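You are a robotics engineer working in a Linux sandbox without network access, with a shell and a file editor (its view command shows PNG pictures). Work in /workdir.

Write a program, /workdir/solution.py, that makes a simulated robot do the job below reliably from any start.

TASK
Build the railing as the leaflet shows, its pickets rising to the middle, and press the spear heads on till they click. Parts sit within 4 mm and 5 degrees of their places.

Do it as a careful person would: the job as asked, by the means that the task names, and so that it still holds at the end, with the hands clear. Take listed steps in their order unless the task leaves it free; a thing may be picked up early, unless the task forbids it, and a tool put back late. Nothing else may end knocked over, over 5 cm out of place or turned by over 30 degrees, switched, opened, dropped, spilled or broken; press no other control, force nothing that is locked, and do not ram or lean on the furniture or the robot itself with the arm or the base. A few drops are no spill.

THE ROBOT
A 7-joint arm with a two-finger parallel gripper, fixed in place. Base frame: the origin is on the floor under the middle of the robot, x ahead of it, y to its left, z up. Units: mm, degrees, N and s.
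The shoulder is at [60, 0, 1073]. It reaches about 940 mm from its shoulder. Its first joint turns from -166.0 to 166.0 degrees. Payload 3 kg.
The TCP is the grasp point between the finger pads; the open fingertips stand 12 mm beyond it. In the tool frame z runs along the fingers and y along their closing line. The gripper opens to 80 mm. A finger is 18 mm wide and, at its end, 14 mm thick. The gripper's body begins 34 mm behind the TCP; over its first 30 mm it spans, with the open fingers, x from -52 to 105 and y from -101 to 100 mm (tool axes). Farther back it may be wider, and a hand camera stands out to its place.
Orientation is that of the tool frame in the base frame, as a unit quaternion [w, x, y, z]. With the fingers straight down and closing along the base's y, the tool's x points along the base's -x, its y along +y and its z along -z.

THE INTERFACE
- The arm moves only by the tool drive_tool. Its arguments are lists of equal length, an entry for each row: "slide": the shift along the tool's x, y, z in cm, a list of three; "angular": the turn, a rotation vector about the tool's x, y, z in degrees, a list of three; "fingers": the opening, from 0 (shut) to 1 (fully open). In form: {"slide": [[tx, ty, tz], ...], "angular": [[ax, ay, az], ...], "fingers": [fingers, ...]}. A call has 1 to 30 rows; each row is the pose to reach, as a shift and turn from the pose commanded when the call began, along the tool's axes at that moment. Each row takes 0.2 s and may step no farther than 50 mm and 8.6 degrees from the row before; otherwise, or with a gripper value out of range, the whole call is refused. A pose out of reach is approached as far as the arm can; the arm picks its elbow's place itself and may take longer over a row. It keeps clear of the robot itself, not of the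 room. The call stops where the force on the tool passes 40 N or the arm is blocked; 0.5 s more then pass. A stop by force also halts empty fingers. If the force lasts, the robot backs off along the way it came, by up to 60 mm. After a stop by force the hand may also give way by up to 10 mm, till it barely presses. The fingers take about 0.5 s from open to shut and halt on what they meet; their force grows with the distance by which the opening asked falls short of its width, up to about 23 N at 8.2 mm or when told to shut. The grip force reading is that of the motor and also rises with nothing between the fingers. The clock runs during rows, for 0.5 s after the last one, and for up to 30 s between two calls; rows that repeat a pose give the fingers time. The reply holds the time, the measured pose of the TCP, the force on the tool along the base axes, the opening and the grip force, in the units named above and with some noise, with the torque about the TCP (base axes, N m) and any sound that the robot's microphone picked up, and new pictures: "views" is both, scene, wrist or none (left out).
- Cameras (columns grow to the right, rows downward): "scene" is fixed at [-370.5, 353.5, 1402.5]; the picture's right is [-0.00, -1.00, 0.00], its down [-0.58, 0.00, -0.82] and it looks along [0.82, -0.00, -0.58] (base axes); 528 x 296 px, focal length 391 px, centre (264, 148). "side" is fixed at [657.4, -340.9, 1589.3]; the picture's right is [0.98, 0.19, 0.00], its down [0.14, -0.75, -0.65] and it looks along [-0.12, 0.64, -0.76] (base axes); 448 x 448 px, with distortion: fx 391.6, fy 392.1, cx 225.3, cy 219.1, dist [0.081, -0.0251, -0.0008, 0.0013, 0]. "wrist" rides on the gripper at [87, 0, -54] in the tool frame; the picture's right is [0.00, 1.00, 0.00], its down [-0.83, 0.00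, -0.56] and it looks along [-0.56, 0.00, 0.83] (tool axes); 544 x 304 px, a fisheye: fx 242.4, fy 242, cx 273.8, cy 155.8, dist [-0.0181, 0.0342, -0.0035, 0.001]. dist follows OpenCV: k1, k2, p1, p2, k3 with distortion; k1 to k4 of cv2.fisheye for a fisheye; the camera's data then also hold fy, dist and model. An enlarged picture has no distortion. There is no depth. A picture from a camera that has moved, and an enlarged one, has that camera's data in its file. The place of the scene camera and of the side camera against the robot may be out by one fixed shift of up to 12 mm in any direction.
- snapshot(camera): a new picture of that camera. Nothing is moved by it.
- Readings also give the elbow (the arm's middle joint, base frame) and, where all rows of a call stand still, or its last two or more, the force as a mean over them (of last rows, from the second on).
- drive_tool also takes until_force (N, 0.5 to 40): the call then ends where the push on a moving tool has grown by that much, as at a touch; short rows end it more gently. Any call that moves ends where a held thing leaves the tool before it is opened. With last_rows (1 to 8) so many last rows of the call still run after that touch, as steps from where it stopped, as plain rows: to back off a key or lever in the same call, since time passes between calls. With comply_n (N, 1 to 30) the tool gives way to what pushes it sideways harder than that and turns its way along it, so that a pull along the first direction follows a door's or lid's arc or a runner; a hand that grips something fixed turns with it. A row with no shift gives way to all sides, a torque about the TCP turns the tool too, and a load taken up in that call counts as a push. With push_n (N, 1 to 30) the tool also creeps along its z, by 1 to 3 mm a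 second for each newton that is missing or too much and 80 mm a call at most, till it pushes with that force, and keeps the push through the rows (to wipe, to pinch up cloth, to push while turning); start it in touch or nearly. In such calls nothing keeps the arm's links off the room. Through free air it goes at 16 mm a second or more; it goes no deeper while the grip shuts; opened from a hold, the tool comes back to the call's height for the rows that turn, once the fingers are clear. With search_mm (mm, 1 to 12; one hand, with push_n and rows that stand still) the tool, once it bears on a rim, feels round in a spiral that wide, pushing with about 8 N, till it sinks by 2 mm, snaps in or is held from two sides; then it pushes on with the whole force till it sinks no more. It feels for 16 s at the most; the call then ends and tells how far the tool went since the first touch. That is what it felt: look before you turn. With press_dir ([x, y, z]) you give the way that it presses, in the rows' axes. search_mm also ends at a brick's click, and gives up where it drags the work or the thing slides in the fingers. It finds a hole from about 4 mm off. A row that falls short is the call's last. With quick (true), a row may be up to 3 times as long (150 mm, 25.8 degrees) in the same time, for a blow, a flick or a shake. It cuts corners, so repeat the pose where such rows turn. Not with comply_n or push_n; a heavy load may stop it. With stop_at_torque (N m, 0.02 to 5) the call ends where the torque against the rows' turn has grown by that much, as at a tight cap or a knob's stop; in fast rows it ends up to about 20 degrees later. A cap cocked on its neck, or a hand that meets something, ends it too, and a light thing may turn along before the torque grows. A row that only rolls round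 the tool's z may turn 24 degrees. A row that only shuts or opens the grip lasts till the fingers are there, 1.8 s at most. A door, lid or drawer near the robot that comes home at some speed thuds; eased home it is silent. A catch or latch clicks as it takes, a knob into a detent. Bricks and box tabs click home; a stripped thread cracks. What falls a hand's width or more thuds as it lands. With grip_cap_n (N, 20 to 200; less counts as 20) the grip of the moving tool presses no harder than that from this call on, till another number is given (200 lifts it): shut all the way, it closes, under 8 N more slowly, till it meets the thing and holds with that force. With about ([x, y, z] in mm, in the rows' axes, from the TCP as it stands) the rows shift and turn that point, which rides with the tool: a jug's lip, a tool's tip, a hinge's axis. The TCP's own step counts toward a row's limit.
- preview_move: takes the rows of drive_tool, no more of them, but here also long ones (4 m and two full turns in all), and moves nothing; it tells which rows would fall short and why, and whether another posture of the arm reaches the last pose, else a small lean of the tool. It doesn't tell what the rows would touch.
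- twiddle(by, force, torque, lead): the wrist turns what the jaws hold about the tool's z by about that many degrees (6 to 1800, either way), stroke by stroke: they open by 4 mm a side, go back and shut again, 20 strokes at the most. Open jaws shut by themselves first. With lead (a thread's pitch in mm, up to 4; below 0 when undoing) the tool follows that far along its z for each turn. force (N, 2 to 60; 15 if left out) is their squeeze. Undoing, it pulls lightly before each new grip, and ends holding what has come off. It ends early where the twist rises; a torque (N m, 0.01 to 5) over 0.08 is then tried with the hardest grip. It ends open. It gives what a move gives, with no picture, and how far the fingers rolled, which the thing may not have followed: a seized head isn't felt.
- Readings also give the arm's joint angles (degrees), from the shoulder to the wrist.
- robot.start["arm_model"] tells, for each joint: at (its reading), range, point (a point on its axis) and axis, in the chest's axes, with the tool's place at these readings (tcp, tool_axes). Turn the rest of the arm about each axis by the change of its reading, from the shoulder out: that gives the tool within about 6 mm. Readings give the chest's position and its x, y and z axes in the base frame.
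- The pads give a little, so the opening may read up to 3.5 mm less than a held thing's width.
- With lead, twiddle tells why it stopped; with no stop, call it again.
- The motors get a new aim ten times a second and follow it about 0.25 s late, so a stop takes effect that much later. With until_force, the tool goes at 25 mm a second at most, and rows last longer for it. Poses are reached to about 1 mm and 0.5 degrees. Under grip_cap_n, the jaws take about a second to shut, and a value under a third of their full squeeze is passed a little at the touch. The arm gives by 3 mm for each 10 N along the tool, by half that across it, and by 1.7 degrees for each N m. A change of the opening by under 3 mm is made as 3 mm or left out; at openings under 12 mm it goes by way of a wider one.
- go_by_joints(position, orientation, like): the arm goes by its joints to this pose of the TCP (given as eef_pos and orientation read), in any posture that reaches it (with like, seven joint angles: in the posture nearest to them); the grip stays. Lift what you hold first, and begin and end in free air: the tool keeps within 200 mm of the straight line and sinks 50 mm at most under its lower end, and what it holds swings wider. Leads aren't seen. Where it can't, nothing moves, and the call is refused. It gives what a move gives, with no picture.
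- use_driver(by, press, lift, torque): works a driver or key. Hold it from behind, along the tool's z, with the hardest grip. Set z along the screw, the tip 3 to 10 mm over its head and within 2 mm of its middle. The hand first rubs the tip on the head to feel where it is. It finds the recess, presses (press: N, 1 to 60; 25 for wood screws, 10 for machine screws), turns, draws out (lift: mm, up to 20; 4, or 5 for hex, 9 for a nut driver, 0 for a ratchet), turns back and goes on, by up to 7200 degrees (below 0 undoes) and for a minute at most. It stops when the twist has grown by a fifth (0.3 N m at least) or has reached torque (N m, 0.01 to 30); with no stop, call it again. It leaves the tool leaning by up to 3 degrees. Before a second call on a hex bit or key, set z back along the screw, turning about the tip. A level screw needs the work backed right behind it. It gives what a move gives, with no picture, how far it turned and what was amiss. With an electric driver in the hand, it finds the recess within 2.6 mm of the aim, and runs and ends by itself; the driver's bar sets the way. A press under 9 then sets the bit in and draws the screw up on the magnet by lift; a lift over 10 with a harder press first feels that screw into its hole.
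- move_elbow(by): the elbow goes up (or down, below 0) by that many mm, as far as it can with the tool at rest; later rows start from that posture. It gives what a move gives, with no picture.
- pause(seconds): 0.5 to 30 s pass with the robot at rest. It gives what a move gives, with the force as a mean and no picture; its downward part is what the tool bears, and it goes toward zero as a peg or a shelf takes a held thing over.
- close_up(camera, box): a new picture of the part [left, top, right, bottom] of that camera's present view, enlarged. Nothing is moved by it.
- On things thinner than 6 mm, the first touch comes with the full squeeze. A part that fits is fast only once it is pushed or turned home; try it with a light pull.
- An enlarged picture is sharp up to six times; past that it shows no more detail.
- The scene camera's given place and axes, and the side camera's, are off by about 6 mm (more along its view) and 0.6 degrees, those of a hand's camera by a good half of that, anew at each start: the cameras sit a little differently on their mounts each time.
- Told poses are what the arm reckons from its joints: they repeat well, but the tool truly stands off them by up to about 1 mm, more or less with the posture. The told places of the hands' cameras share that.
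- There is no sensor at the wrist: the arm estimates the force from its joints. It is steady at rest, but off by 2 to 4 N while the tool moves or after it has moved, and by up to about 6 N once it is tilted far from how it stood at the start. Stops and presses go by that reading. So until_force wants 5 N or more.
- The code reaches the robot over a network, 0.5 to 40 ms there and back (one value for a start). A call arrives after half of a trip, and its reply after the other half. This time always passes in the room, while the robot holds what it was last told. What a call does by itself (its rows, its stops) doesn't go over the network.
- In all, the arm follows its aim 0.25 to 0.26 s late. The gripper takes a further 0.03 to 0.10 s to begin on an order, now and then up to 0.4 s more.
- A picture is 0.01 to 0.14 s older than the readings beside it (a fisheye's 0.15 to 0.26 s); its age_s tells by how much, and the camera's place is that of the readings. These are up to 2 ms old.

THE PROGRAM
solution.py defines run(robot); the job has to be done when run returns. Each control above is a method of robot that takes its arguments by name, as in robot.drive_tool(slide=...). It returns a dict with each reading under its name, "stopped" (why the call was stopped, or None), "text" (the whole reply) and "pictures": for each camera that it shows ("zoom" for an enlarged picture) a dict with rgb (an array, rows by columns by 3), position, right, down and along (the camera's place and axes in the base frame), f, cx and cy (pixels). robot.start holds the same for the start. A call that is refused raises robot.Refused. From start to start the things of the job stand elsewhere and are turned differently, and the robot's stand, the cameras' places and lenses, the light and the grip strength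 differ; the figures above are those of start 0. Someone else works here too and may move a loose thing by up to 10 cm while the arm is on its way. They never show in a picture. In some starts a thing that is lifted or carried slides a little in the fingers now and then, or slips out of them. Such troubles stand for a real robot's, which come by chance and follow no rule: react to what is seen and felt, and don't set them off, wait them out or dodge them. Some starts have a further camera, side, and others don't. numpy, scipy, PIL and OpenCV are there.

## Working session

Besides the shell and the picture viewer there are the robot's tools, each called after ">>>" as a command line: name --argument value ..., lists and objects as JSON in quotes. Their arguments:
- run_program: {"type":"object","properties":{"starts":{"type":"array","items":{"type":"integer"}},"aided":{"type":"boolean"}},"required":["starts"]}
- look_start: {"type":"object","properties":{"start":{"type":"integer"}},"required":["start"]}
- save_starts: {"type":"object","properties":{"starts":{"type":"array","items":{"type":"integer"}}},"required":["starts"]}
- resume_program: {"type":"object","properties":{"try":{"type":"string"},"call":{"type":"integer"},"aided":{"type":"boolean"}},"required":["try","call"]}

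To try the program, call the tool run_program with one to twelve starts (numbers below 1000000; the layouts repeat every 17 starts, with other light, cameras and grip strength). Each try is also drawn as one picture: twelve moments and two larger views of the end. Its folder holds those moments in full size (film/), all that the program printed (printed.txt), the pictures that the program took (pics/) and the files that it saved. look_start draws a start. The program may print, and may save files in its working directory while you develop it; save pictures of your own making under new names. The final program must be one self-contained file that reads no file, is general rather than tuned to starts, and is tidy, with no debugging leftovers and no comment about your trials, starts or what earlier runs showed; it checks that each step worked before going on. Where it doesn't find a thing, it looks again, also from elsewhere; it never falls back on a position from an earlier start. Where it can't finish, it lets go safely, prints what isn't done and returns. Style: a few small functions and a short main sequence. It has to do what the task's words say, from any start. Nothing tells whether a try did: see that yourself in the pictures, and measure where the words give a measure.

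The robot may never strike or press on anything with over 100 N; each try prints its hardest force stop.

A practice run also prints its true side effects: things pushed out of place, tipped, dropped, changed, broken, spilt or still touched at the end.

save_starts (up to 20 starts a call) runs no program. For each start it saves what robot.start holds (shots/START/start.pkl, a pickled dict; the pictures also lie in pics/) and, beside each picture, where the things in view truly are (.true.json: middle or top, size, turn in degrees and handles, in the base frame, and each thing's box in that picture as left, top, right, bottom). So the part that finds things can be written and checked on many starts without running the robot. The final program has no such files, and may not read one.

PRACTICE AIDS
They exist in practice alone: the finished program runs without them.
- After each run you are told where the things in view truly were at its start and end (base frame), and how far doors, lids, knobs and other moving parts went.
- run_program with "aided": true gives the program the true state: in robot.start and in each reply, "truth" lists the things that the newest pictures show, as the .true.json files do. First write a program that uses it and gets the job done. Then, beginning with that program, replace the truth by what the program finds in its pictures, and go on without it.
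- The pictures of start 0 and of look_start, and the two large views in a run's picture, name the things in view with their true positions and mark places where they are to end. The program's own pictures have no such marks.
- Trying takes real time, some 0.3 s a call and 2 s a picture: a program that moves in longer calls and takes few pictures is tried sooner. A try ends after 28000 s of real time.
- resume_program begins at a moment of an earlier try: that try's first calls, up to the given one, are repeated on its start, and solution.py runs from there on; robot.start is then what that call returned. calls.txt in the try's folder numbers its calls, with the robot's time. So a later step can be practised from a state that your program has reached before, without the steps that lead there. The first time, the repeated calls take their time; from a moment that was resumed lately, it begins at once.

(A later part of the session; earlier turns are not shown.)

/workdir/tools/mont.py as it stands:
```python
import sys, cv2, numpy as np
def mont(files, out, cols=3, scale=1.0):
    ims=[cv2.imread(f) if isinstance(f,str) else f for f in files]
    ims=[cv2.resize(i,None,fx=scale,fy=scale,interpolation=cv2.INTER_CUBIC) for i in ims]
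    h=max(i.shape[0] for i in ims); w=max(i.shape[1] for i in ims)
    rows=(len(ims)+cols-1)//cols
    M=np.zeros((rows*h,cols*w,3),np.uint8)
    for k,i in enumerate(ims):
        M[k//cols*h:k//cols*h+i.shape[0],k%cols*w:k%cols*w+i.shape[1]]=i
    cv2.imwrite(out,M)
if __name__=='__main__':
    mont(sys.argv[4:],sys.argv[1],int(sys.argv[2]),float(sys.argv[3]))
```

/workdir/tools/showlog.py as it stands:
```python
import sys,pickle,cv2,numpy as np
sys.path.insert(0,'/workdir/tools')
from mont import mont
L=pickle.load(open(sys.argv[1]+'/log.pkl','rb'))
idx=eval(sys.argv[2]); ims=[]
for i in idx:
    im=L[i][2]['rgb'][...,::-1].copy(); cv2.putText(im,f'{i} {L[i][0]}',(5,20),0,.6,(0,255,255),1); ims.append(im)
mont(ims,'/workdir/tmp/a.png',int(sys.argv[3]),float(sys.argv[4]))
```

```bash
cd /workdir; for R in $(ls -d runs/* | tail -2); do echo $R; cut -c1-400 $R/printed.txt | sed 's/  */ /g; s/err \[[^]]*\]//; s/mean force: \[[^]]*\]//' | grep -v STOP | head -48; done; rm tmp/a.png; python3 tools/showlog.py $R "range(len(L))" 6 0.6
```

```text
runs/007_start0
picket t 16.6 p [452.3 371.6 948.7]  F [1.1, 0.6, 2.2] Tq [-0.02, -0.08, 0.2] gap 9.9 22.7 stopped in row 1: the force on the tool changed by as much as was asked; the commanded pose now lies on the row's line, as far along as the tool got stopped in row 1: the force on the tool changed by as much as was asked; the commanded pose now lies on the row's
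picket t 34.3 p [499.4 327.5 928.5]  F [0.7, 0.7, 3.2] Tq [-0.05, 0.13, 0.01] gap 9.9 22.8 stopped in row 1: the force on the tool changed by as much as was asked; the commanded pose now lies on the row's line, as far along as the tool got stopped in row 1: the force on the tool changed by as much as was asked; the commanded pose now lies on the row's
picket t 50.5 p [405.4 414.6 927.7]  F [-0.3, 0.1, 2.3] Tq [0.12, 0.13, 0.02] gap 9.9 22.9 stopped in row 1: the force on the tool changed by as much as was asked; the commanded pose now lies on the row's line, as far along as the tool got stopped in row 1: the force on the tool changed by as much as was asked; the commanded pose now lies on the row's
picket t 67.2 p [358.4 458. 908.5]  F [1.2, 3.4, 2.9] Tq [-0.33, 0.07, 0.05] gap 9.9 23.3 stopped in row 1: the force on the tool changed by as much as was asked; the commanded pose now lies on the row's line, as far along as the tool got stopped in row 1: the force on the tool changed by as much as was asked; the commanded pose now lies on the row's
picket t 83.7 p [546.7 284.5 908.1]  F [0.1, 1.8, 2.2] Tq [-0.12, 0.05, 0.07] gap 9.9 23.4 stopped in row 1: the force on the tool changed by as much as was asked; the commanded pose now lies on the row's line, as far along as the tool got stopped in row 1: the force on the tool changed by as much as was asked; the commanded pose now lies on the row's
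cgrip t 93.9 p [222.8 428.9 764.9]  F [1.6, -2.9, 3.0] Tq [-0.09, 0.23, 0.33] gap 0.0 18.0 
collar t 101.3 p [453.3 372. 966. ]  F [3.8, 1.0, 3.9] Tq [-0.08, 0.32, 0.11] gap 0.0 18.5 stopped in row 2: the force on the tool changed by as much as was asked; the commanded pose now lies on the row's line, as far along as the tool got stopped in row 2: the force on the tool changed by as much as was asked; the commanded pose now lies on the row'
let t 103.7 p [454.1 372.6 965.7]  F [2.9, -0.4, 0.5] Tq [-0.09, 0.37, 0.16] gap 52.4 0.2 
mv t 114.7 p [585. 475.3 844.1]  F [1.5, -2.2, -1.8] Tq [-0.02, 0.15, 0.29] gap 52.4 0.0 stopped in row 7: the arm was blocked (forearm on something outside); the commanded pose is now the measured one the forearm leant on something, up to 22 N stops so far: 1 stopped in row 7: the arm was blocked (forearm on something outside); the commanded pose is
cgrip t 116.0 p [585.3 475.5 844.5]  F [0.5, -2.8, -0.9] Tq [-0.02, 0.12, 0.28] gap 0.0 17.2  the forearm leant on something, up to 18 N stops so far: 1
collar t 126.3 p [546.4 283.7 937.4]  F [0.6, -1.5, 3.8] Tq [-0.27, 0.23, 0.26] gap 0.0 17.6 stopped in row 1: the force on the tool changed by as much as was asked; the commanded pose now lies on the row's line, as far along as the tool got stops so far: 1 stopped in row 1: the force on the tool changed by as much as was asked; the commanded pose now
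let t 127.8 p [546.2 283.5 937.2]  F [0.1, -1.4, 1.9] Tq [-0.3, 0.23, 0.22] gap 51.9 0.0  stops so far: 1
cgrip t 137.6 p [137.3 608.1 765. ]  F [1.0, -1.9, 4.0] Tq [-0.08, -0.11, 0.09] gap 30.1 23.1  stops so far: 1
collar t 145.8 p [359. 456.9 935.7]  F [0.3, -0.5, 4.0] Tq [-0.43, -0.29, 0.15] gap 30.1 23.2 stopped in row 1: the force on the tool changed by as much as was asked; the commanded pose now lies on the row's line, as far along as the tool got stops so far: 1 stopped in row 1: the force on the tool changed by as much as was asked; the commanded pose n
let t 147.1 p [358.6 456.6 936. ]  F [1.6, -0.7, 4.1] Tq [-0.34, -0.11, 0.21] gap 52.1 0.0  heard: thud stops so far: 1
cgrip t 155.4 p [346.9 279.7 764.1]  F [3.1, 0.5, 3.2] Tq [0.04, 0.31, 0.13] gap 24.0 22.8  stops so far: 1
chan t 163.5 p [452.8 370.7 928. ]  F [0.5, -0.4, 5.6] Tq [-0.08, 0.02, 0.2] gap 24.0 22.6 stops so far: 1
let t 165.5 p [452.8 370.6 928.1]  F [-0.5, 0.4, 3.2] Tq [-0.14, -0.05, 0.15] gap 40.0 0.1  stops so far: 1
rgrip t 174.8 p [638.7 237.9 802.1]  F [-0.3, 0.0, 1.2] Tq [-0.15, 0.11, -0.05] gap 11.7 23.1  stops so far: 1
ring t 184.1 p [384.2 434.9 897.3]  F [1.3, -0.3, 3.5] Tq [-0.26, -0.03, 0.13] gap 11.7 23.7 stopped in row 2: the force on the tool changed by as much as was asked; the commanded pose now lies on the row's line, as far along as the tool got stops so far: 1 stopped in row 2: the force on the tool changed by as much as was asked; the commanded pose now
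let t 186.4 p [381.3 435. 897.2]  F [0.9, 0.0, 1.6] Tq [-0.09, 0.28, 0.06] gap 27.5 0.1  stops so far: 1
rgrip t 194.6 p [694.1 247.1 802.2]  F [0.1, 0.8, 4.0] Tq [-0.16, 0.01, -0.11] gap 11.7 23.2  stops so far: 1
ring t 202.9 p [430. 391.5 917.2]  F [2.3, -0.6, 1.0] Tq [-0.13, 0.06, 0.09] gap 11.7 23.0 stopped in row 2: the force on the tool changed by as much as was asked; the commanded pose now lies on the row's line, as far along as the tool got stops so far: 1 stopped in row 2: the force on the tool changed by as much as was asked; the commanded pose now 
let t 204.4 p [428.6 391.6 917.1]  F [0.4, -0.8, 3.0] Tq [0.12, 0.08, 0.08] gap 27.5 0.0  stops so far: 1
rgrip t 213.6 p [652. 154.6 802. ]  F [-1.6, 0.2, 1.0] Tq [-0.23, -0.13, -0.09] gap 11.7 23.2  stops so far: 1
ring t 225.2 p [475.6 348.8 917.3]  F [0.9, -0.7, 1.2] Tq [-0.08, 0.14, 0.12] gap 11.7 22.9 stopped in row 2: the force on the tool changed by as much as was asked; the commanded pose now lies on the row's line, as far along as the tool got stops so far: 1 stopped in row 2: the force on the tool changed by as much as was asked; the commanded pose now 
let t 226.5 p [475.6 348.7 917.4]  F [0.6, -0.6, 0.8] Tq [-0.1, 0.12, 0.13] gap 27.5 0.2  stops so far: 1
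rgrip t 238.0 p [706.7 163.9 802.3]  F [0.3, 1.2, 3.4] Tq [-0.11, 0.12, 0.11] gap 11.7 23.1  stops so far: 1
ring t 250.5 p [522.7 305.7 897.1]  F [-0.2, 0.8, 2.4] Tq [-0.1, 0.06, 0.16] gap 11.7 23.2 stopped in row 2: the force on the tool changed by as much as was asked; the commanded pose now lies on the row's line, as far along as the tool got stops so far: 1 stopped in row 2: the force on the tool changed by as much as was asked; the commanded pose now l
let t 252.0 p [522.7 305.7 897.1]  F [-0.1, 0.5, 1.5] Tq [-0.14, 0.06, 0.15] gap 27.5 0.0  stops so far: 1
cgrip t 263.8 p [306. 241.9 762. ]  F [1.2, 0.6, 1.9] Tq [0.11, 0.22, -0.1] gap 24.0 23.1  stops so far: 1
flat t 271.8 p [452.2 370.8 943.9]  F [0.7, 0.6, 1.5] Tq [-0.09, 0.12, 0.09] gap 24.0 23.1 stopped in row 2: the force on the tool changed by as much as was asked; the commanded pose now lies on the row's line, as far along as the tool got stops so far: 1 stopped in row 2: the force on the tool changed by as much as was asked; the commanded pose now l
let t 273.8 p [452.1 370.9 943.9]  F [-1.0, 2.8, 2.8] Tq [-0.26, 0.01, 0.04] gap 39.8 0.0  stops so far: 1
sdown t 285.2 p [590.2 -58.2 772.1]  F [-0.3, 0.6, 2.1] Tq [-0.13, 0.23, -0.03] gap 35.9 0.1 stopped in row 1: the force on the tool changed by as much as was asked; the commanded pose now lies on the row's line, as far along as the tool got stops so far: 1 stopped in row 1: the force on the tool changed by as much as was asked; the commanded pose now
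sgrip t 286.6 p [590.1 -58.1 772.5]  F [1.2, 0.9, 0.6] Tq [-0.17, 0.19, -0.13] gap 0.0 18.2  stops so far: 1
press t 298.6 p [446.7 364.8 976.6]  F [0.7, -1.1, 0.9] Tq [-0.08, 0.21, 0.2] gap 0.0 17.5 stops so far: 1
press t 299.5 p [446.9 364.9 974.3]  F [1.3, -2.1, 2.3] Tq [-0.13, 0.31, 0.32] gap 0.0 18.1 stops so far: 1
press t 300.5 p [447. 364.6 972.2]  F [1.8, -2.3, 2.1] Tq [-0.03, 0.31, 0.34] gap 0.0 17.8 stops so far: 1
press t 301.4 p [446.6 364.2 970.2]  F [2.7, -3.8, 3.0] Tq [0.08, 0.38, 0.41] gap 0.0 17.8 stops so far: 1
press t 302.3 p [446.6 364.6 968.7]  F [1.2, -4.2, 6.0] Tq [0.04, 0.27, 0.35] gap 0.0 17.8 stops so far: 1
press t 303.2 p [446.9 364.8 966.8]  F [1.2, -3.7, 7.9] Tq [-0.05, 0.33, 0.26] gap 0.0 18.3 stops so far: 1
press t 304.2 p [446.9 364.9 965.7]  F [1.3, -3.3, 9.7] Tq [0.01, 0.29, 0.26] gap 0.0 18.3 stops so far: 1
press t 305.1 p [446.9 364.8 965.4]  F [1.0, -3.5, 13.4] Tq [0.04, 0.25, 0.26] gap 0.0 18.2 stops so far: 1
press t 306.0 p [446.8 364.8 965.2]  F [0.6, -4.0, 19.0] Tq [0.1, 0.19, 0.27] gap 0.0 18.2 stops so far: 1
press t 306.9 p [446.7 364.8 964.8]  F [0.4, -4.9, 22.7] Tq [0.13, 0.13, 0.26] gap 0.0 18.2 stops so far: 1
press t 307.8 p [446.7 364.8 964.7]  F [-0.1, -5.4, 26.6] Tq [0.16, 0.1, 0.26] gap 0.0 17.9 stops so far: 1
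press t 308.8 p [446.7 364.7 964.5]  F [-0.8, -5.7, 30.6] Tq [0.19, 0.05, 0.26] gap 0.0 18.1 stops so far: 1
let t 311.1 p [446.3 365. 965.3]  F [0.3, -2.8, -0.7] Tq [0.02, 0.18, 0.14] gap 36.1 0.0  stops so far: 1
runs/007_start2
grip t 7.8 p [544.1 551. 768. ]  F [0.6, 1.0, 0.5] Tq [-0.12, -0.13, 0.15] gap 26.0 30.9 
lift t 9.3 p [543.4 549.9 779.8]  F [1.2, 1.4, -22.8] Tq [-0.19, -0.01, -0.07] gap 26.0 31.3 
lift t 11.7 p [544. 551. 843.5]  F [1.1, 2.2, -26.9] Tq [0.08, -0.13, -0.14] gap 26.0 30.2 
turn t 14.2 p [520.4 530.3 843. ]  F [-0.7, 2.2, -26.2] Tq [0.0, -0.29, -0.03] gap 26.0 31.1 
down t 16.2 p [525. 532. 794.4]  F [0.9, 1.6, -16.1] Tq [-0.27, -0.23, 0.05] gap 26.0 30.9 stopped in row 1: the force on the tool changed by as much as was asked; the commanded pose now lies on the row's line, as far along as the tool got stopped in row 1: the force on the tool changed by as much as was asked; the commanded pose now lies on the row
```

View /workdir/tmp/a.png

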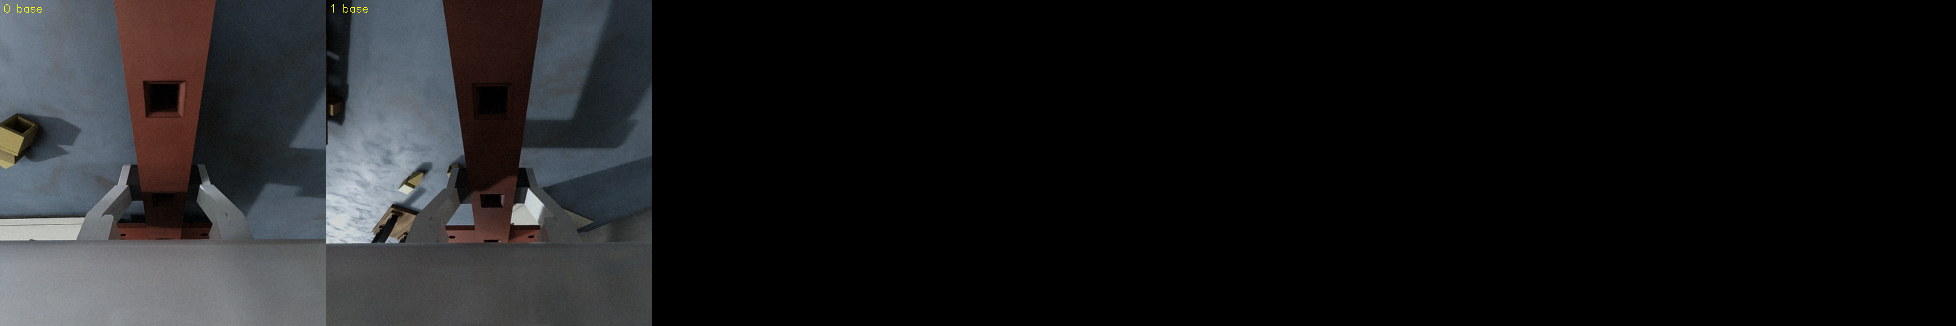

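```bash
cd /workdir && ls -la . src tools exp runs && cat src/00_head.py src/10_shape.py
```

```text
.:
total 52
drwxr-xr-x 10 agent agent  4096 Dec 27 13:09 .
drwxr-xr-x 22 root  root   4096 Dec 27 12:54 ..
drwxr-xr-x  2 agent agent  4096 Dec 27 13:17 exp
drwxr-xr-x  2 agent agent  4096 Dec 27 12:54 pics
drwxr-xr-x  8 agent agent  4096 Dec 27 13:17 runs
drwxr-xr-x 24 agent agent  4096 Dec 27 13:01 shots
-rw-r--r--  1 agent agent 11927 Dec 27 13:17 solution.py
drwxr-xr-x  2 agent agent  4096 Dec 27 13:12 src
drwxr-xr-x  3 agent agent  4096 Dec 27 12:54 start0
drwxr-xr-x  2 agent agent  4096 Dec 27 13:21 tmp
drwxr-xr-x  2 agent agent  4096 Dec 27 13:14 tools

exp:
total 40
drwxr-xr-x  2 agent agent 4096 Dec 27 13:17 .
drwxr-xr-x 10 agent agent 4096 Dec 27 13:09 ..
-rw-r--r--  1 agent agent 3355 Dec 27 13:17 arm.py
-rw-r--r--  1 agent agent 3491 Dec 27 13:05 base.py
-rw-r--r--  1 agent agent 1282 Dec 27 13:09 calib0.py
-rw-r--r--  1 agent agent 2309 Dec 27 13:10 d1.py
-rw-r--r--  1 agent agent 2169 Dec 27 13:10 dims.py
-rw-r--r--  1 agent agent 2229 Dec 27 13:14 e2.py
-rw-r--r--  1 agent agent 2956 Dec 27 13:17 e3.py
-rw-r--r--  1 agent agent 1238 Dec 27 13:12 map.py

runs:
total 32
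drwxr-xr-x  8 agent agent 4096 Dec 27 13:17 .
drwxr-xr-x 10 agent agent 4096 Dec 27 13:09 ..
drwxr-xr-x  4 agent agent 4096 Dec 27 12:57 002_start0
drwxr-xr-x  4 agent agent 4096 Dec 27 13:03 004_start0
drwxr-xr-x  4 agent agent 4096 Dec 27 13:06 005_start0
drwxr-xr-x  4 agent agent 4096 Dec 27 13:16 006_start0
drwxr-xr-x  4 agent agent 4096 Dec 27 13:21 007_start0
drwxr-xr-x  4 agent agent 4096 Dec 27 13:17 007_start2

src:
total 28
drwxr-xr-x  2 agent agent 4096 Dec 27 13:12 .
drwxr-xr-x 10 agent agent 4096 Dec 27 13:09 ..
-rw-r--r--  1 agent agent 1701 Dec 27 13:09 00_head.py
-rw-r--r--  1 agent agent 2629 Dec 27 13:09 10_shape.py
-rw-r--r--  1 agent agent 5578 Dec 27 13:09 30_vision.py
-rw-r--r--  1 agent agent 3915 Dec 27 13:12 40_chain.py

tools:
total 32
drwxr-xr-x  2 agent agent 4096 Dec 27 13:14 .
drwxr-xr-x 10 agent agent 4096 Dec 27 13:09 ..
-rw-r--r--  1 agent agent  639 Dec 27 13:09 dev.py
-rw-r--r--  1 agent agent  593 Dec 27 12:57 mont.py
-rw-r--r--  1 agent agent  999 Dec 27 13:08 ortho.py
-rw-r--r--  1 agent agent  367 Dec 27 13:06 showlog.py
-rw-r--r--  1 agent agent  305 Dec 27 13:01 truth.py
-rw-r--r--  1 agent agent   95 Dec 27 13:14 xb.sh
"""Builds the border railing of the leaflet.

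Every part is known by its shape. Its pose is measured by fitting that shape to the edges in the
wrist camera's pictures: before it is picked, while it is held over its place, and once it is left
there. Grips are chosen from many by reach and by room for the arm. Units are mm, degrees and N.
"""
import itertools
from collections import namedtuple

import cv2
import numpy as np
from scipy.spatial import ConvexHull
from scipy.spatial.transform import Rotation


# ---------------------------------------------------------------- poses

def pose(turn=np.eye(3), place=(0, 0, 0)):
    T = np.eye(4)
    T[:3, :3], T[:3, 3] = turn, place
    return T


def shift(x=0.0, y=0.0, z=0.0):
    return pose(place=(x, y, z))


def spin(axis, degrees):
    c, s = np.cos(np.radians(degrees)), np.sin(np.radians(degrees))
    i, j = {"x": (1, 2), "y": (2, 0), "z": (0, 1)}[axis]
    T = np.eye(4)
    T[i, i], T[i, j], T[j, i], T[j, j] = c, -s, s, c
    return T


def nudge(v):
    """The pose of a shift v[:3] and a rotation vector v[3:]."""
    return pose(cv2.Rodrigues(np.radians(np.asarray(v[3:], float)))[0], v[:3])


def apart(A, B):
    """The nudge that takes A to B, in A's axes."""
    D = inverse(A) @ B
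    return np.r_[D[:3, 3], Rotation.from_matrix(D[:3, :3]).as_rotvec(degrees=True)]


def inverse(T):
    return pose(T[:3, :3].T, -T[:3, :3].T @ T[:3, 3])


def carry(T, points):
    return np.asarray(points, float) @ T[:3, :3].T + T[:3, 3]


def heading(v):
    return np.degrees(np.arctan2(v[1], v[0]))


def wrap(angle, period=360):
    return (angle + period / 2) % period - period / 2


def length(v):
    return np.linalg.norm(v, axis=-1)


# ---------------------------------------------------------------- shapes

def box(x0, x1, y0, y1, z0, z1):
    return np.array(list(itertools.product((x0, x1), (y0, y1), (z0, z1))), float)


def square(width, z, x=0.0):
    return np.array([(x + i * width / 2, j * width / 2, z) for i, j in ((1, 1), (-1, 1), (-1, -1), (1, -1))])


def circle(width, z, x=0.0, y=0.0, corners=32):
    a = np.arange(corners) * 2 * np.pi / corners
    return np.c_[x + width / 2 * np.cos(a), y + width / 2 * np.sin(a), np.full(corners, z)]


def stack(section, *levels):
    return np.vstack([section(width, z) for width, z in levels])


class Shape:
    """A thing made of convex solids, with outlines (corners, facing) drawn on it."""

    def __init__(self, solids, outlines=(), step=2.0):
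        self.solids, self.planes, edges = solids, [], []
        for corners in solids:
            hull = ConvexHull(corners)
            self.planes.append(np.unique(hull.equations.round(4), axis=0))
            for i, (face, neighbours) in enumerate(zip(hull.simplices, hull.neighbors)):
                for k, j in enumerate(neighbours):
                    if j > i and hull.equations[i, :3] @ hull.equations[j, :3] < 0.9999:
                        edges.append((*corners[np.delete(face, k)], *hull.equations[[i, j], :3]))
        for corners, facing in outlines:
            edges += [(a, b, facing, np.negative(facing) * 0) for a, b in zip(corners, np.roll(corners, 1, 0))]
        rows = []
        for a, b, one, other in edges:
            count = max(1, round(length(b - a) / step))
            rows += [(a + (b - a) * (k + 0.5) / count, (b - a) / length(b - a), one, other) for k in range(count)]
        self.points, self.ways, self.one, self.other = np.array(rows, float).transpose(1, 0, 2)
        self.sharp = np.sum(self.one * self.other, 1) < 0.9
        self.corners = np.vstack(solids)

    def hides(self, eye, points):
        """Which of the points lie behind this thing, seen from the eye."""
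        hidden = np.zeros(len(points), bool)
        for planes in self.planes:
            out = planes[:, :3] @ eye + planes[:, 3] + 0.15
            rate = (points - eye) @ planes[:, :3].T
            cross = -out / np.where(abs(rate) < 1e-9, 1e-9, rate)
            enter = np.where(rate < 0, cross, 0).max(1)
            hidden |= np.maximum(enter, 0) < np.where(rate >= 0, cross, 1).min(1).clip(max=1)
        return hidden

    def gap(self, points):
        """How far each point lies outside this thing, at the least."""
        return np.min([(points @ planes[:, :3].T + planes[:, 3]).max(-1) for planes in self.planes], 0)
```

```bash
cd /workdir && cat src/30_vision.py src/40_chain.py
```

```text
# ---------------------------------------------------------------- fitting shapes to pictures

class View:
    """An undistorted picture, with the told pose of its camera."""

    def __init__(self, picture):
        axes = Rotation.from_matrix(np.array([picture[k] for k in ("right", "down", "along")]).T)
        self.told = self.eye = pose(axes.as_matrix(), picture["position"])
        self.f, self.centre = picture["f"], np.array([picture["cx"], picture["cy"]]) - 0.5
        self.rgb = picture["rgb"]
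        self.size = np.array(self.rgb.shape[1::-1])
        self.lab = cv2.cvtColor(self.rgb.astype(np.float32) / 255, cv2.COLOR_RGB2Lab) * np.float32([1, 1.5, 1.5])
        self.hand = []

    def project(self, points):
        """Pixels of points given in the camera's axes."""
        return points[..., :2] / np.maximum(points[..., 2:], 1) * self.f + self.centre

    def holds(self, pixels, margin=4):
        return np.all((pixels > margin) & (pixels < self.size - margin), -1)

    def edges_of(self, shape, T, others=()):
        """The points on the shape's edges that this view shows, and the edges' directions there."""
        eye = carry(inverse(T), self.eye[:3, 3])
        ray = (eye - shape.points) / length(eye - shape.points)[:, None]
        one, other = np.sum(ray * shape.one, 1), np.sum(ray * shape.other, 1)
        shown = np.where(shape.sharp, np.maximum(one, other) > 0.02, one * other < 0)
        shown &= abs(np.sum(ray * shape.ways, 1)) < 0.97
        shown &= self.holds(self.project(carry(inverse(self.eye) @ T, shape.points)))
        points, ways = shape.points[shown], shape.ways[shown]
        for thing, at in [(shape, T), *others, *self.hand]:
            shown = ~thing.hides(carry(inverse(at), self.eye[:3, 3]), carry(inverse(at) @ T, points))
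            points, ways = points[shown], ways[shown]
        return points, ways

    def lines(self, C, points, ways):
        """Pixels and unit normals of edge points; C takes the points to the camera's axes."""
        pixels = self.project(carry(C, points))
        along = self.project(carry(C, points + 0.1 * ways)) - pixels
        return pixels, along[:, ::-1] * (1, -1) / length(along)[:, None]

    def nearest_edge(self, pixels, normals, reach):
        """How far along each normal the likeliest edge lies, and how clear it is (0 to 1)."""
        step = max(0.5, reach / 8)
        across = np.arange(-24, 25) * step
        along = np.array([-3, -1.5, 0, 1.5, 3])[:, None, None] * (normals[:, ::-1] * (1, -1))[:, None, None]
        grid = np.float32(pixels[:, None, None] + across[:, None] * normals[:, None, None] + along)
        grid = grid.reshape(len(pixels), -1, 2)
        colours = cv2.remap(self.lab, grid, None, cv2.INTER_LINEAR, borderMode=cv2.BORDER_REPLICATE)
        colours = colours.reshape(len(pixels), 5, -1, 3).mean(1)
        colours = cv2.GaussianBlur(colours, (7, 1), max(0.8, 0.9 / step))
        strength = length(np.gradient(colours, axis=1)) / min(step, 1)
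        clear = strength / (strength + 1.0)
        peak = (strength >= np.roll(strength, 1, 1)) & (strength > np.roll(strength, -1, 1))
        best = (peak * clear ** 2 * np.exp(-0.5 * (across / reach) ** 2))[:, 1:-1].argmax(1) + 1
        a, b, c = (strength[np.arange(len(best)), best + k] for k in (-1, 0, 1))
        offset = across[best] + step * np.clip(0.5 * (a - c) / np.minimum(a - 2 * b + c, -1e-6), -1, 1)
        return offset, b ** 2 / (b ** 2 + 0.8 ** 2)

    def grain(self, blur):
        """Per pixel, the cosine and sine of twice the direction across the edge there."""
        smooth = cv2.GaussianBlur(self.lab, (0, 0), 1.2)
        gy, gx = np.gradient(smooth, axis=(0, 1))
        xx, yy, xy = (gx * gx).sum(2), (gy * gy).sum(2), (gx * gy).sum(2)
        return cv2.GaussianBlur(np.dstack([xx - yy, 2 * xy]) / (xx + yy + 0.7)[..., None], (0, 0), blur)


def settle(pairs, cameras, spread, reaches=(1.5, 1.0, 0.6, 0.4, 0.3, 0.3)):
    """Finds the numbers x that lay edge points on the pictures' edges.

    pairs holds (view, points, ways); cameras(x) gives, for each pair, the pose of its points in the
    camera; spread is how far each number is likely to be from 0. Returns x and the share of the
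    points that then lie on an edge.
    """
    x, spread = np.zeros(len(spread)), np.asarray(spread, float)
    for reach in reaches:
        here = cameras(x)
        moved = [cameras(x + 0.01 * e) for e in np.eye(len(x))]
        slopes, misses, clears, reach_px = [], [], [], []
        for i, (view, points, ways) in enumerate(pairs):
            pixels, normals = view.lines(here[i], points, ways)
            reach_px.append(np.full(len(points), max(1.0, reach * view.f / carry(here[i], points)[:, 2].mean())))
            miss, clear = view.nearest_edge(pixels, normals, reach_px[-1][0])
            slopes.append(np.array([np.sum((view.project(carry(m[i], points)) - pixels) * normals, 1) / 0.01
                                    for m in moved]).T)
            misses.append(miss)
            clears.append(clear)
        slope, miss, clear, reach_px = map(np.concatenate, (slopes, misses, clears, reach_px))
        change = np.zeros(len(x))
        for _ in range(5):
            rest = (miss - slope @ change) / reach_px
            weight = clear / (1 + 2 * rest ** 2) ** 2 / (2 * reach_px) ** 2
            change = np.linalg.solve(slope.T @ (slope * weight[:, None]) + np.diag(spread ** -2),
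                                     slope.T @ (weight * miss) - x / spread ** 2)
        x += change
    return x, np.mean(clear * (abs(rest) < 1))


# ---------------------------------------------------------------- kinematics

class Chain:
    """The arm's kinematics, for many postures at once."""

    def __init__(self, start):
        model = start["arm_model"]
        chest = pose(np.array(start["chest axes"]).T, start["chest position"])
        self.at = np.array(model["at"])
        self.low, self.high = np.array(model["range"]).T
        self.points = carry(chest, model["point"])
        self.axes = np.array(model["axis"]) @ chest[:3, :3].T
        self.axes /= length(self.axes)[:, None]
        self.tool = chest @ pose(Rotation.from_matrix(np.array(model["tool_axes"]).T).as_matrix(), model["tcp"])
        self.shoulder = self.points[0]

    def links(self, q):
        """How each link has moved from the model's posture."""
        angle = np.radians(q - self.at)
        moved, T = [], np.eye(4)
        for i, (axis, point) in enumerate(zip(self.axes, self.points)):
            K = np.zeros((4, 4))
            K[:3, :3], K[:3, 3] = np.cross(np.eye(3), axis), np.cross(point, axis)
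            a = angle[:, i, None, None]
            T = T @ (np.eye(4) + np.sin(a) * K + (1 - np.cos(a)) * (K @ K))
            moved.append(T)
        return np.stack(moved, 1)

    def tools(self, q):
        return self.links(q)[:, -1] @ self.tool

    def leeway(self, q):
        """The degrees left to the nearest joint limit."""
        return np.minimum(q - self.low, self.high - q).min(-1)

    def strain(self, q):
        """The awkwardness of postures (joints near their ends, elbow aside), and its gradient."""
        low, high = np.exp((self.low - q) / 12), np.exp((q - self.high) / 12)
        aside = q * np.array([0, 0, 1, 0, 0.1, 0, 0]) / 90 ** 2 * 0.3
        return (low + high + aside * q).sum(-1), (high - low) / 12 + 2 * aside

    def solve(self, goals, q, rounds=45, ease=1500.0):
        """Postures that reach the goal poses, found from the postures q, and which of them do."""
        q = np.array(q, float)
        for k in range(rounds):
            links = self.links(q)
            tool = links[:, -1] @ self.tool
            axes = np.einsum("njab,jb->nja", links[..., :3, :3], self.axes)
            points = np.einsum("njab,jb->nja", links[..., :3, :3], self.points) + links[..., :3, 3]
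            J = np.radians(np.concatenate([np.cross(axes, tool[:, None, :3, 3] - points), 200 * axes], 2))
            turn = Rotation.from_matrix(goals[:, :3, :3] @ tool[:, :3, :3].transpose(0, 2, 1)).as_rotvec()
            miss = np.c_[goals[:, :3, 3] - tool[:, :3, 3], 200 * turn]
            drift = -self.strain(q)[1] * ease * (k < rounds - 8)
            drift /= np.maximum(1, abs(drift).max(1, keepdims=True) / 4)
            damping = (0.002 + 0.003 * length(miss))[:, None, None] * np.eye(6)
            wanted = miss - np.einsum("nja,nj->na", J, drift)
            step = drift + (J @ np.linalg.solve(J.transpose(0, 2, 1) @ J + damping, wanted[..., None]))[..., 0]
            q = np.clip(q + step / np.maximum(1, abs(step).max(1, keepdims=True) / 20), self.low + 1, self.high - 1)
        return q, length(miss) < 0.5

    def seeds(self, goals):
        """For each goal, postures to search from: the wrist straight, or turned to either side."""
        bearing = heading((goals[:, :3, 3] - self.shoulder).T)
        found = []
        for swing, elbow, twist in ((0, 0, 0), (-20, 25, 100), (20, -25, -100)):
            q = np.tile([0.0, 20, elbow, 110, twist, 50, 0], (len(goals), 1))
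            q[:, 0] = bearing + swing
            off = self.tools(q)[:, :3, :3].transpose(0, 2, 1) @ goals[:, :3, :3]
            roll = np.degrees(np.arctan2(off[:, 1, 0] - off[:, 0, 1], off[:, 0, 0] + off[:, 1, 1]))
            middle = (self.low[6] + self.high[6]) / 2
            q[:, 6] = np.clip(middle + wrap(roll - middle), self.low[6] + 10, self.high[6] - 10)
            found.append(q)
        return np.stack(found, 1)
```

```bash
cd /workdir && cat tools/dev.py tools/mont.py tools/showlog.py tools/truth.py tools/xb.sh exp/arm.py exp/e3.py; nproc; free -g
```

```text
import glob,pickle,sys
sys.path.insert(0,'/workdir/tools')
from mont import mont
for _f in sorted(glob.glob('/workdir/src/*.py')): exec(compile(open(_f).read(),_f,'exec'))
np.set_printoptions(precision=2,suppress=True,linewidth=200)
def draw(view,items,others=(),gam=.75,im=None):
    if im is None: im=(255*(view.rgb[...,::-1]/255.)**gam).astype('u1').copy()
    for k,(s,T) in enumerate(items):
        p,w=view.edges_of(s,T,others)
        for u in view.project(carry(inverse(view.eye)@T,p)):
            cv2.circle(im,(int(round(u[0]*16)),int(round(u[1]*16))),8,[(0,255,0),(255,255,0),(255,0,255)][k%3],-1,cv2.LINE_AA,4)
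    return im
import sys, cv2, numpy as np
def mont(files, out, cols=3, scale=1.0):
    ims=[cv2.imread(f) if isinstance(f,str) else f for f in files]
    ims=[cv2.resize(i,None,fx=scale,fy=scale,interpolation=cv2.INTER_CUBIC) for i in ims]
    h=max(i.shape[0] for i in ims); w=max(i.shape[1] for i in ims)
    rows=(len(ims)+cols-1)//cols
    M=np.zeros((rows*h,cols*w,3),np.uint8)
    for k,i in enumerate(ims):
        M[k//cols*h:k//cols*h+i.shape[0],k%cols*w:k%cols*w+i.shape[1]]=i
    cv2.imwrite(out,M)
if __name__=='__main__':
    mont(sys.argv[4:],sys.argv[1],int(sys.argv[2]),float(sys.argv[3]))
import sys,pickle,cv2,numpy as np
sys.path.insert(0,'/workdir/tools')
from mont import mont
L=pickle.load(open(sys.argv[1]+'/log.pkl','rb'))
idx=eval(sys.argv[2]); ims=[]
for i in idx:
    im=L[i][2]['rgb'][...,::-1].copy(); cv2.putText(im,f'{i} {L[i][0]}',(5,20),0,.6,(0,255,255),1); ims.append(im)
mont(ims,'/workdir/tmp/a.png',int(sys.argv[3]),float(sys.argv[4]))
import json,os,numpy as np
def truth(i):
    T={}
    for c in ['scene','wrist','side']:
        p=f'/workdir/shots/{i}/pics/000_{c}.true.json'
        if os.path.exists(p):
            for t in json.load(open(p))['things']:
                T[(t['name'],tuple(t['centre']))]=t
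    return list(T.values())
cat /workdir/src/00*.py /workdir/src/40_chain.py /workdir/exp/arm.py $1 > /workdir/solution.py
import pickle
np.set_printoptions(precision=2,suppress=True,linewidth=200)
DOWN=pose(np.diag([-1.,1,-1]))
def hand(p,az,tilt=0,roll=0): return shift(*p)@spin('z',az)@spin('y',-tilt)@DOWN@spin('z',roll)
def look(P,d,az,tilt=0,roll=0):
    T=hand((0,0,0),az,tilt,roll); T[:3,3]=np.array(P)-T[:3,:3]@(np.array([87,0,-54])+d*np.array([-.563,0,.8265])); return T
def meas(r):
    w,x,y,z=r['orientation']; return pose(Rotation.from_quat([x,y,z,w]).as_matrix(),r['eef_pos'])
SKIP=('clock','eef_pos','orientation','force','torque','finger_gap','finger_force','joint angles','elbow','chest position','chest axes',"joints allow a turn about the tool's z of")
class XArm:
    def __init__(s,robot):
        s.robot=robot; s.r=robot.start; s.cmd=meas(s.r); s.f=min(1,s.r['finger_gap']/80) if s.r['finger_force']<8 else 0; s.log=[]; s.loud=False; s.ch=Chain(pickle.loads(START0)) if 'arm_model' not in robot.start else Chain(robot.start)
    def say(s,tag):
        M=meas(s.r); r=s.r
        print(tag,'t',r['clock'],'p',M[:3,3],'err',apart(s.cmd,M),'F',r['force'],'Tq',r['torque'],'gap',r['finger_gap'],r['finger_force'],r['stopped'] or '', *[l for l in r['text'].split('\n') if l.split(':')[0] not in SKIP])
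    def go(s,T):
        G=T[None]; S=np.vstack([s.ch.seeds(G)[0],[s.r['joint angles']]]); q,ok=s.ch.solve(np.repeat(G,4,0),S)
        c=np.where(ok,s.ch.strain(q)[0]+1e-3*abs(q-s.r['joint angles']).max(1),99); q=q[c.argmin()]
        x,y,z,w=Rotation.from_matrix(T[:3,:3]).as_quat()
        s.r=s.robot.go_by_joints(position=T[:3,3].tolist(),orientation=[w,x,y,z],like=q.tolist()); s.cmd=T
        s.say('go') if s.loud else 0
    def move(s,*Ts,f=None,step=45,hold=0,tag='mv',**kw):
        if f is not None: s.f=f
        path=[];A=s.cmd
        for B in Ts or [A]:
            d=apart(A,B); n=int(max(1,np.ceil(max(length(d[:3])/step,length(d[3:])/8))))
            path+=[A@nudge(d*k/n) for k in range(1,n+1)]; A=B
        path+=[A]*hold
        while path:
            part,path=path[:30],path[30:]
            rel=np.array([apart(s.cmd,T) for T in part])
            s.r=s.robot.drive_tool(slide=(rel[:,:3]/10).tolist(),angular=rel[:,3:].tolist(),fingers=[s.f]*len(rel),views='none',**kw)
            s.cmd=part[-1]; s.say(tag) if s.loud or tag!='mv' or s.r['stopped'] or 'heard' in s.r or 'out of reach' in s.r['text'] else 0
            if s.r['stopped'] or 'out of reach' in s.r['text']: s.cmd=meas(s.r); print('STOP'); break
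        return s.r
    def up(s,dz,**kw): return s.move(shift(0,0,dz)@s.cmd,**kw)
    def zoom(s,P,z,tag='',cam='wrist'):
        c=s.robot.start['pictures'].get(cam) if cam!='wrist' else None
        if cam=='wrist':
            d=carry(inverse(meas(s.r)),P)-[87,0,-54]; d=np.array([[0,1,0],[-.8265,0,-.563],[-.563,0,.8265]])@d
            rr=np.hypot(d[0],d[1])+1e-9; u=d[:2]/rr*np.arctan2(rr,d[2])*242+[273.8,155.8]; h,w=304,544
        else:
            d=np.array([c['right'],c['down'],c['along']])@(np.array(P)-c['position']); u=d[:2]/d[2]*c['f']+[c['cx'],c['cy']]; h,w=c['rgb'].shape[:2]
        k=w/z/2; kh=k if cam=='wrist' else h/z/2; b=[max(0,u[0]-k),max(0,u[1]-kh),min(w,u[0]+k),min(h,u[1]+kh)]
        r=s.robot.close_up(camera=cam,box=[int(v) for v in b]); p=r['pictures']['zoom']; s.log.append((tag,meas(s.r),p,r.get('truth'))); s.save(); return p
    def save(s): pickle.dump(s.log,open('log.pkl','wb'))
def run(robot):
    a=XArm(robot)
    def via(T,z=1090):
        U=a.cmd.copy(); U[2,3]=max(z,U[2,3]); a.move(U); V=T.copy(); V[2,3]=max(z,T[2,3]); a.go(V); a.move(T,hold=1)
    if robot.start['eef_pos'][0]<200:
        a.move(f=.7); via(hand([544,551,768],45),1000); a.move(f=0,hold=3,tag='grip'); a.up(15,hold=4,tag='lift'); a.zoom([544,551,783],1.5,'base'); a.up(60,hold=3,tag='lift')
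        a.move(hand([520,530,843],-10),hold=3,tag='turn'); a.zoom([520,530,843],1.5,'base'); a.up(-70); a.up(-10,until_force=10,tag='down'); a.move(f=.7,hold=2); a.up(100); return
    B=shift(452,370.3,740)@spin('z',-42.75); at=lambda k,z: carry(B,[64*k,0,z-740])
    for P,L,k in [((219,665),210,0),((333,541),190,1),((276,603),190,-1),((247.3,634),170,-2),((304.4,572),170,2)]:
        a.move(f=.3); via(hand([*P,745+L-14],43)); a.move(f=0,hold=2)
        via(hand(at(k,783+L-14),47.25)); a.up(-45,until_force=10,tag='picket'); a.move(f=.3,hold=1)
    for P,az,k,L,az2 in [((223,429),94.3,0,210,47.25),((582,475),24,2,170,47.25),((137,608),135,-2,170,137.25)]:
        a.move(f=.65); via(hand([*P,765],az,45,180),1050); a.move(f=0,hold=2,tag='cgrip')
        via(hand(at(k,752+L+33),az2,45,180),1050); a.zoom(at(k,752+L+15),3,'collar'); a.up(-(33+70),until_force=10,tag='collar'); a.zoom(a.cmd[:3,3]+[0,0,60],2,'side','side'); a.move(f=.65,hold=2,tag='let'); a.move(a.cmd@shift(0,0,-60))
    a.move(f=.5); via(hand([346.7,279.7,764],-46.7)); a.move(f=0,hold=2,tag='cgrip')
    via(hand(at(0,985),-42.75)); a.zoom(at(0,960),1.6,'chan'); a.up(-60,until_force=10,tag='chan'); a.zoom(at(0,900),3,'chan','scene'); a.move(f=.5,hold=3,tag='let'); a.up(60); a.zoom(at(0,850),3,'chan','scene')
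    for P,k in [((639,238),-1.5),((694,247),-.5),((652,155),.5),((707,164),1.5)]:
        a.move(f=.35); via(hand([*P,802],-81)); a.move(f=0,hold=2,tag='rgrip')
        via(hand(at(k,1020),-42.75 if k<0 else 137.25)); a.up(-70); a.zoom(at(k,925),2,'ring'); a.up(-66,until_force=8,tag='ring'); a.move(f=.35,hold=3,tag='let'); a.up(60); a.zoom(at(0,880),3,'ring','scene')
    a.move(f=.5); via(hand([306,242,762],-46.7)); a.move(f=0,hold=2,tag='cgrip')
    via(hand(at(0,985),-42.75)); a.up(-60,until_force=10,tag='flat'); a.move(f=.5,hold=3,tag='let'); a.up(60); a.zoom(at(0,880),3,'flat','scene')
    S=shift(575,-51,749)@spin('z',-25)@spin('y',-89)@shift(0,0,-29)
    g=hand(carry(S,[0,0,12])+[0,0,7.5],-25,45); G=inverse(S)@g
    a.move(f=.45); via(shift(0,0,30)@g); a.up(-30,until_force=8,tag='sdown'); a.move(f=0,hold=2,tag='sgrip'); a.up(50,hold=1); a.zoom(a.cmd[:3,3],3,'spear')
    for yaw in range(0,360,90):
        T=shift(*at(0,967))@spin('z',-42.75+yaw)@G
        if abs(wrap(heading(T[:3,2])-47))<10: break
    via(T); a.zoom(at(0,965),4,'spear')
    for i in range(12): a.up(-2.5,hold=1,tag='press'); 
    a.zoom(at(0,955),4,'spear'); a.move(f=.45,hold=2,tag='let'); a.move(a.cmd@shift(0,0,-40),hold=1); a.zoom(at(0,965),4,'spear'); a.zoom(at(0,900),3,'all','scene')
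2
               total        used        free      shared  buff/cache   available
Mem:               3           0           3           0           0           3
Swap:              0           0           0
```

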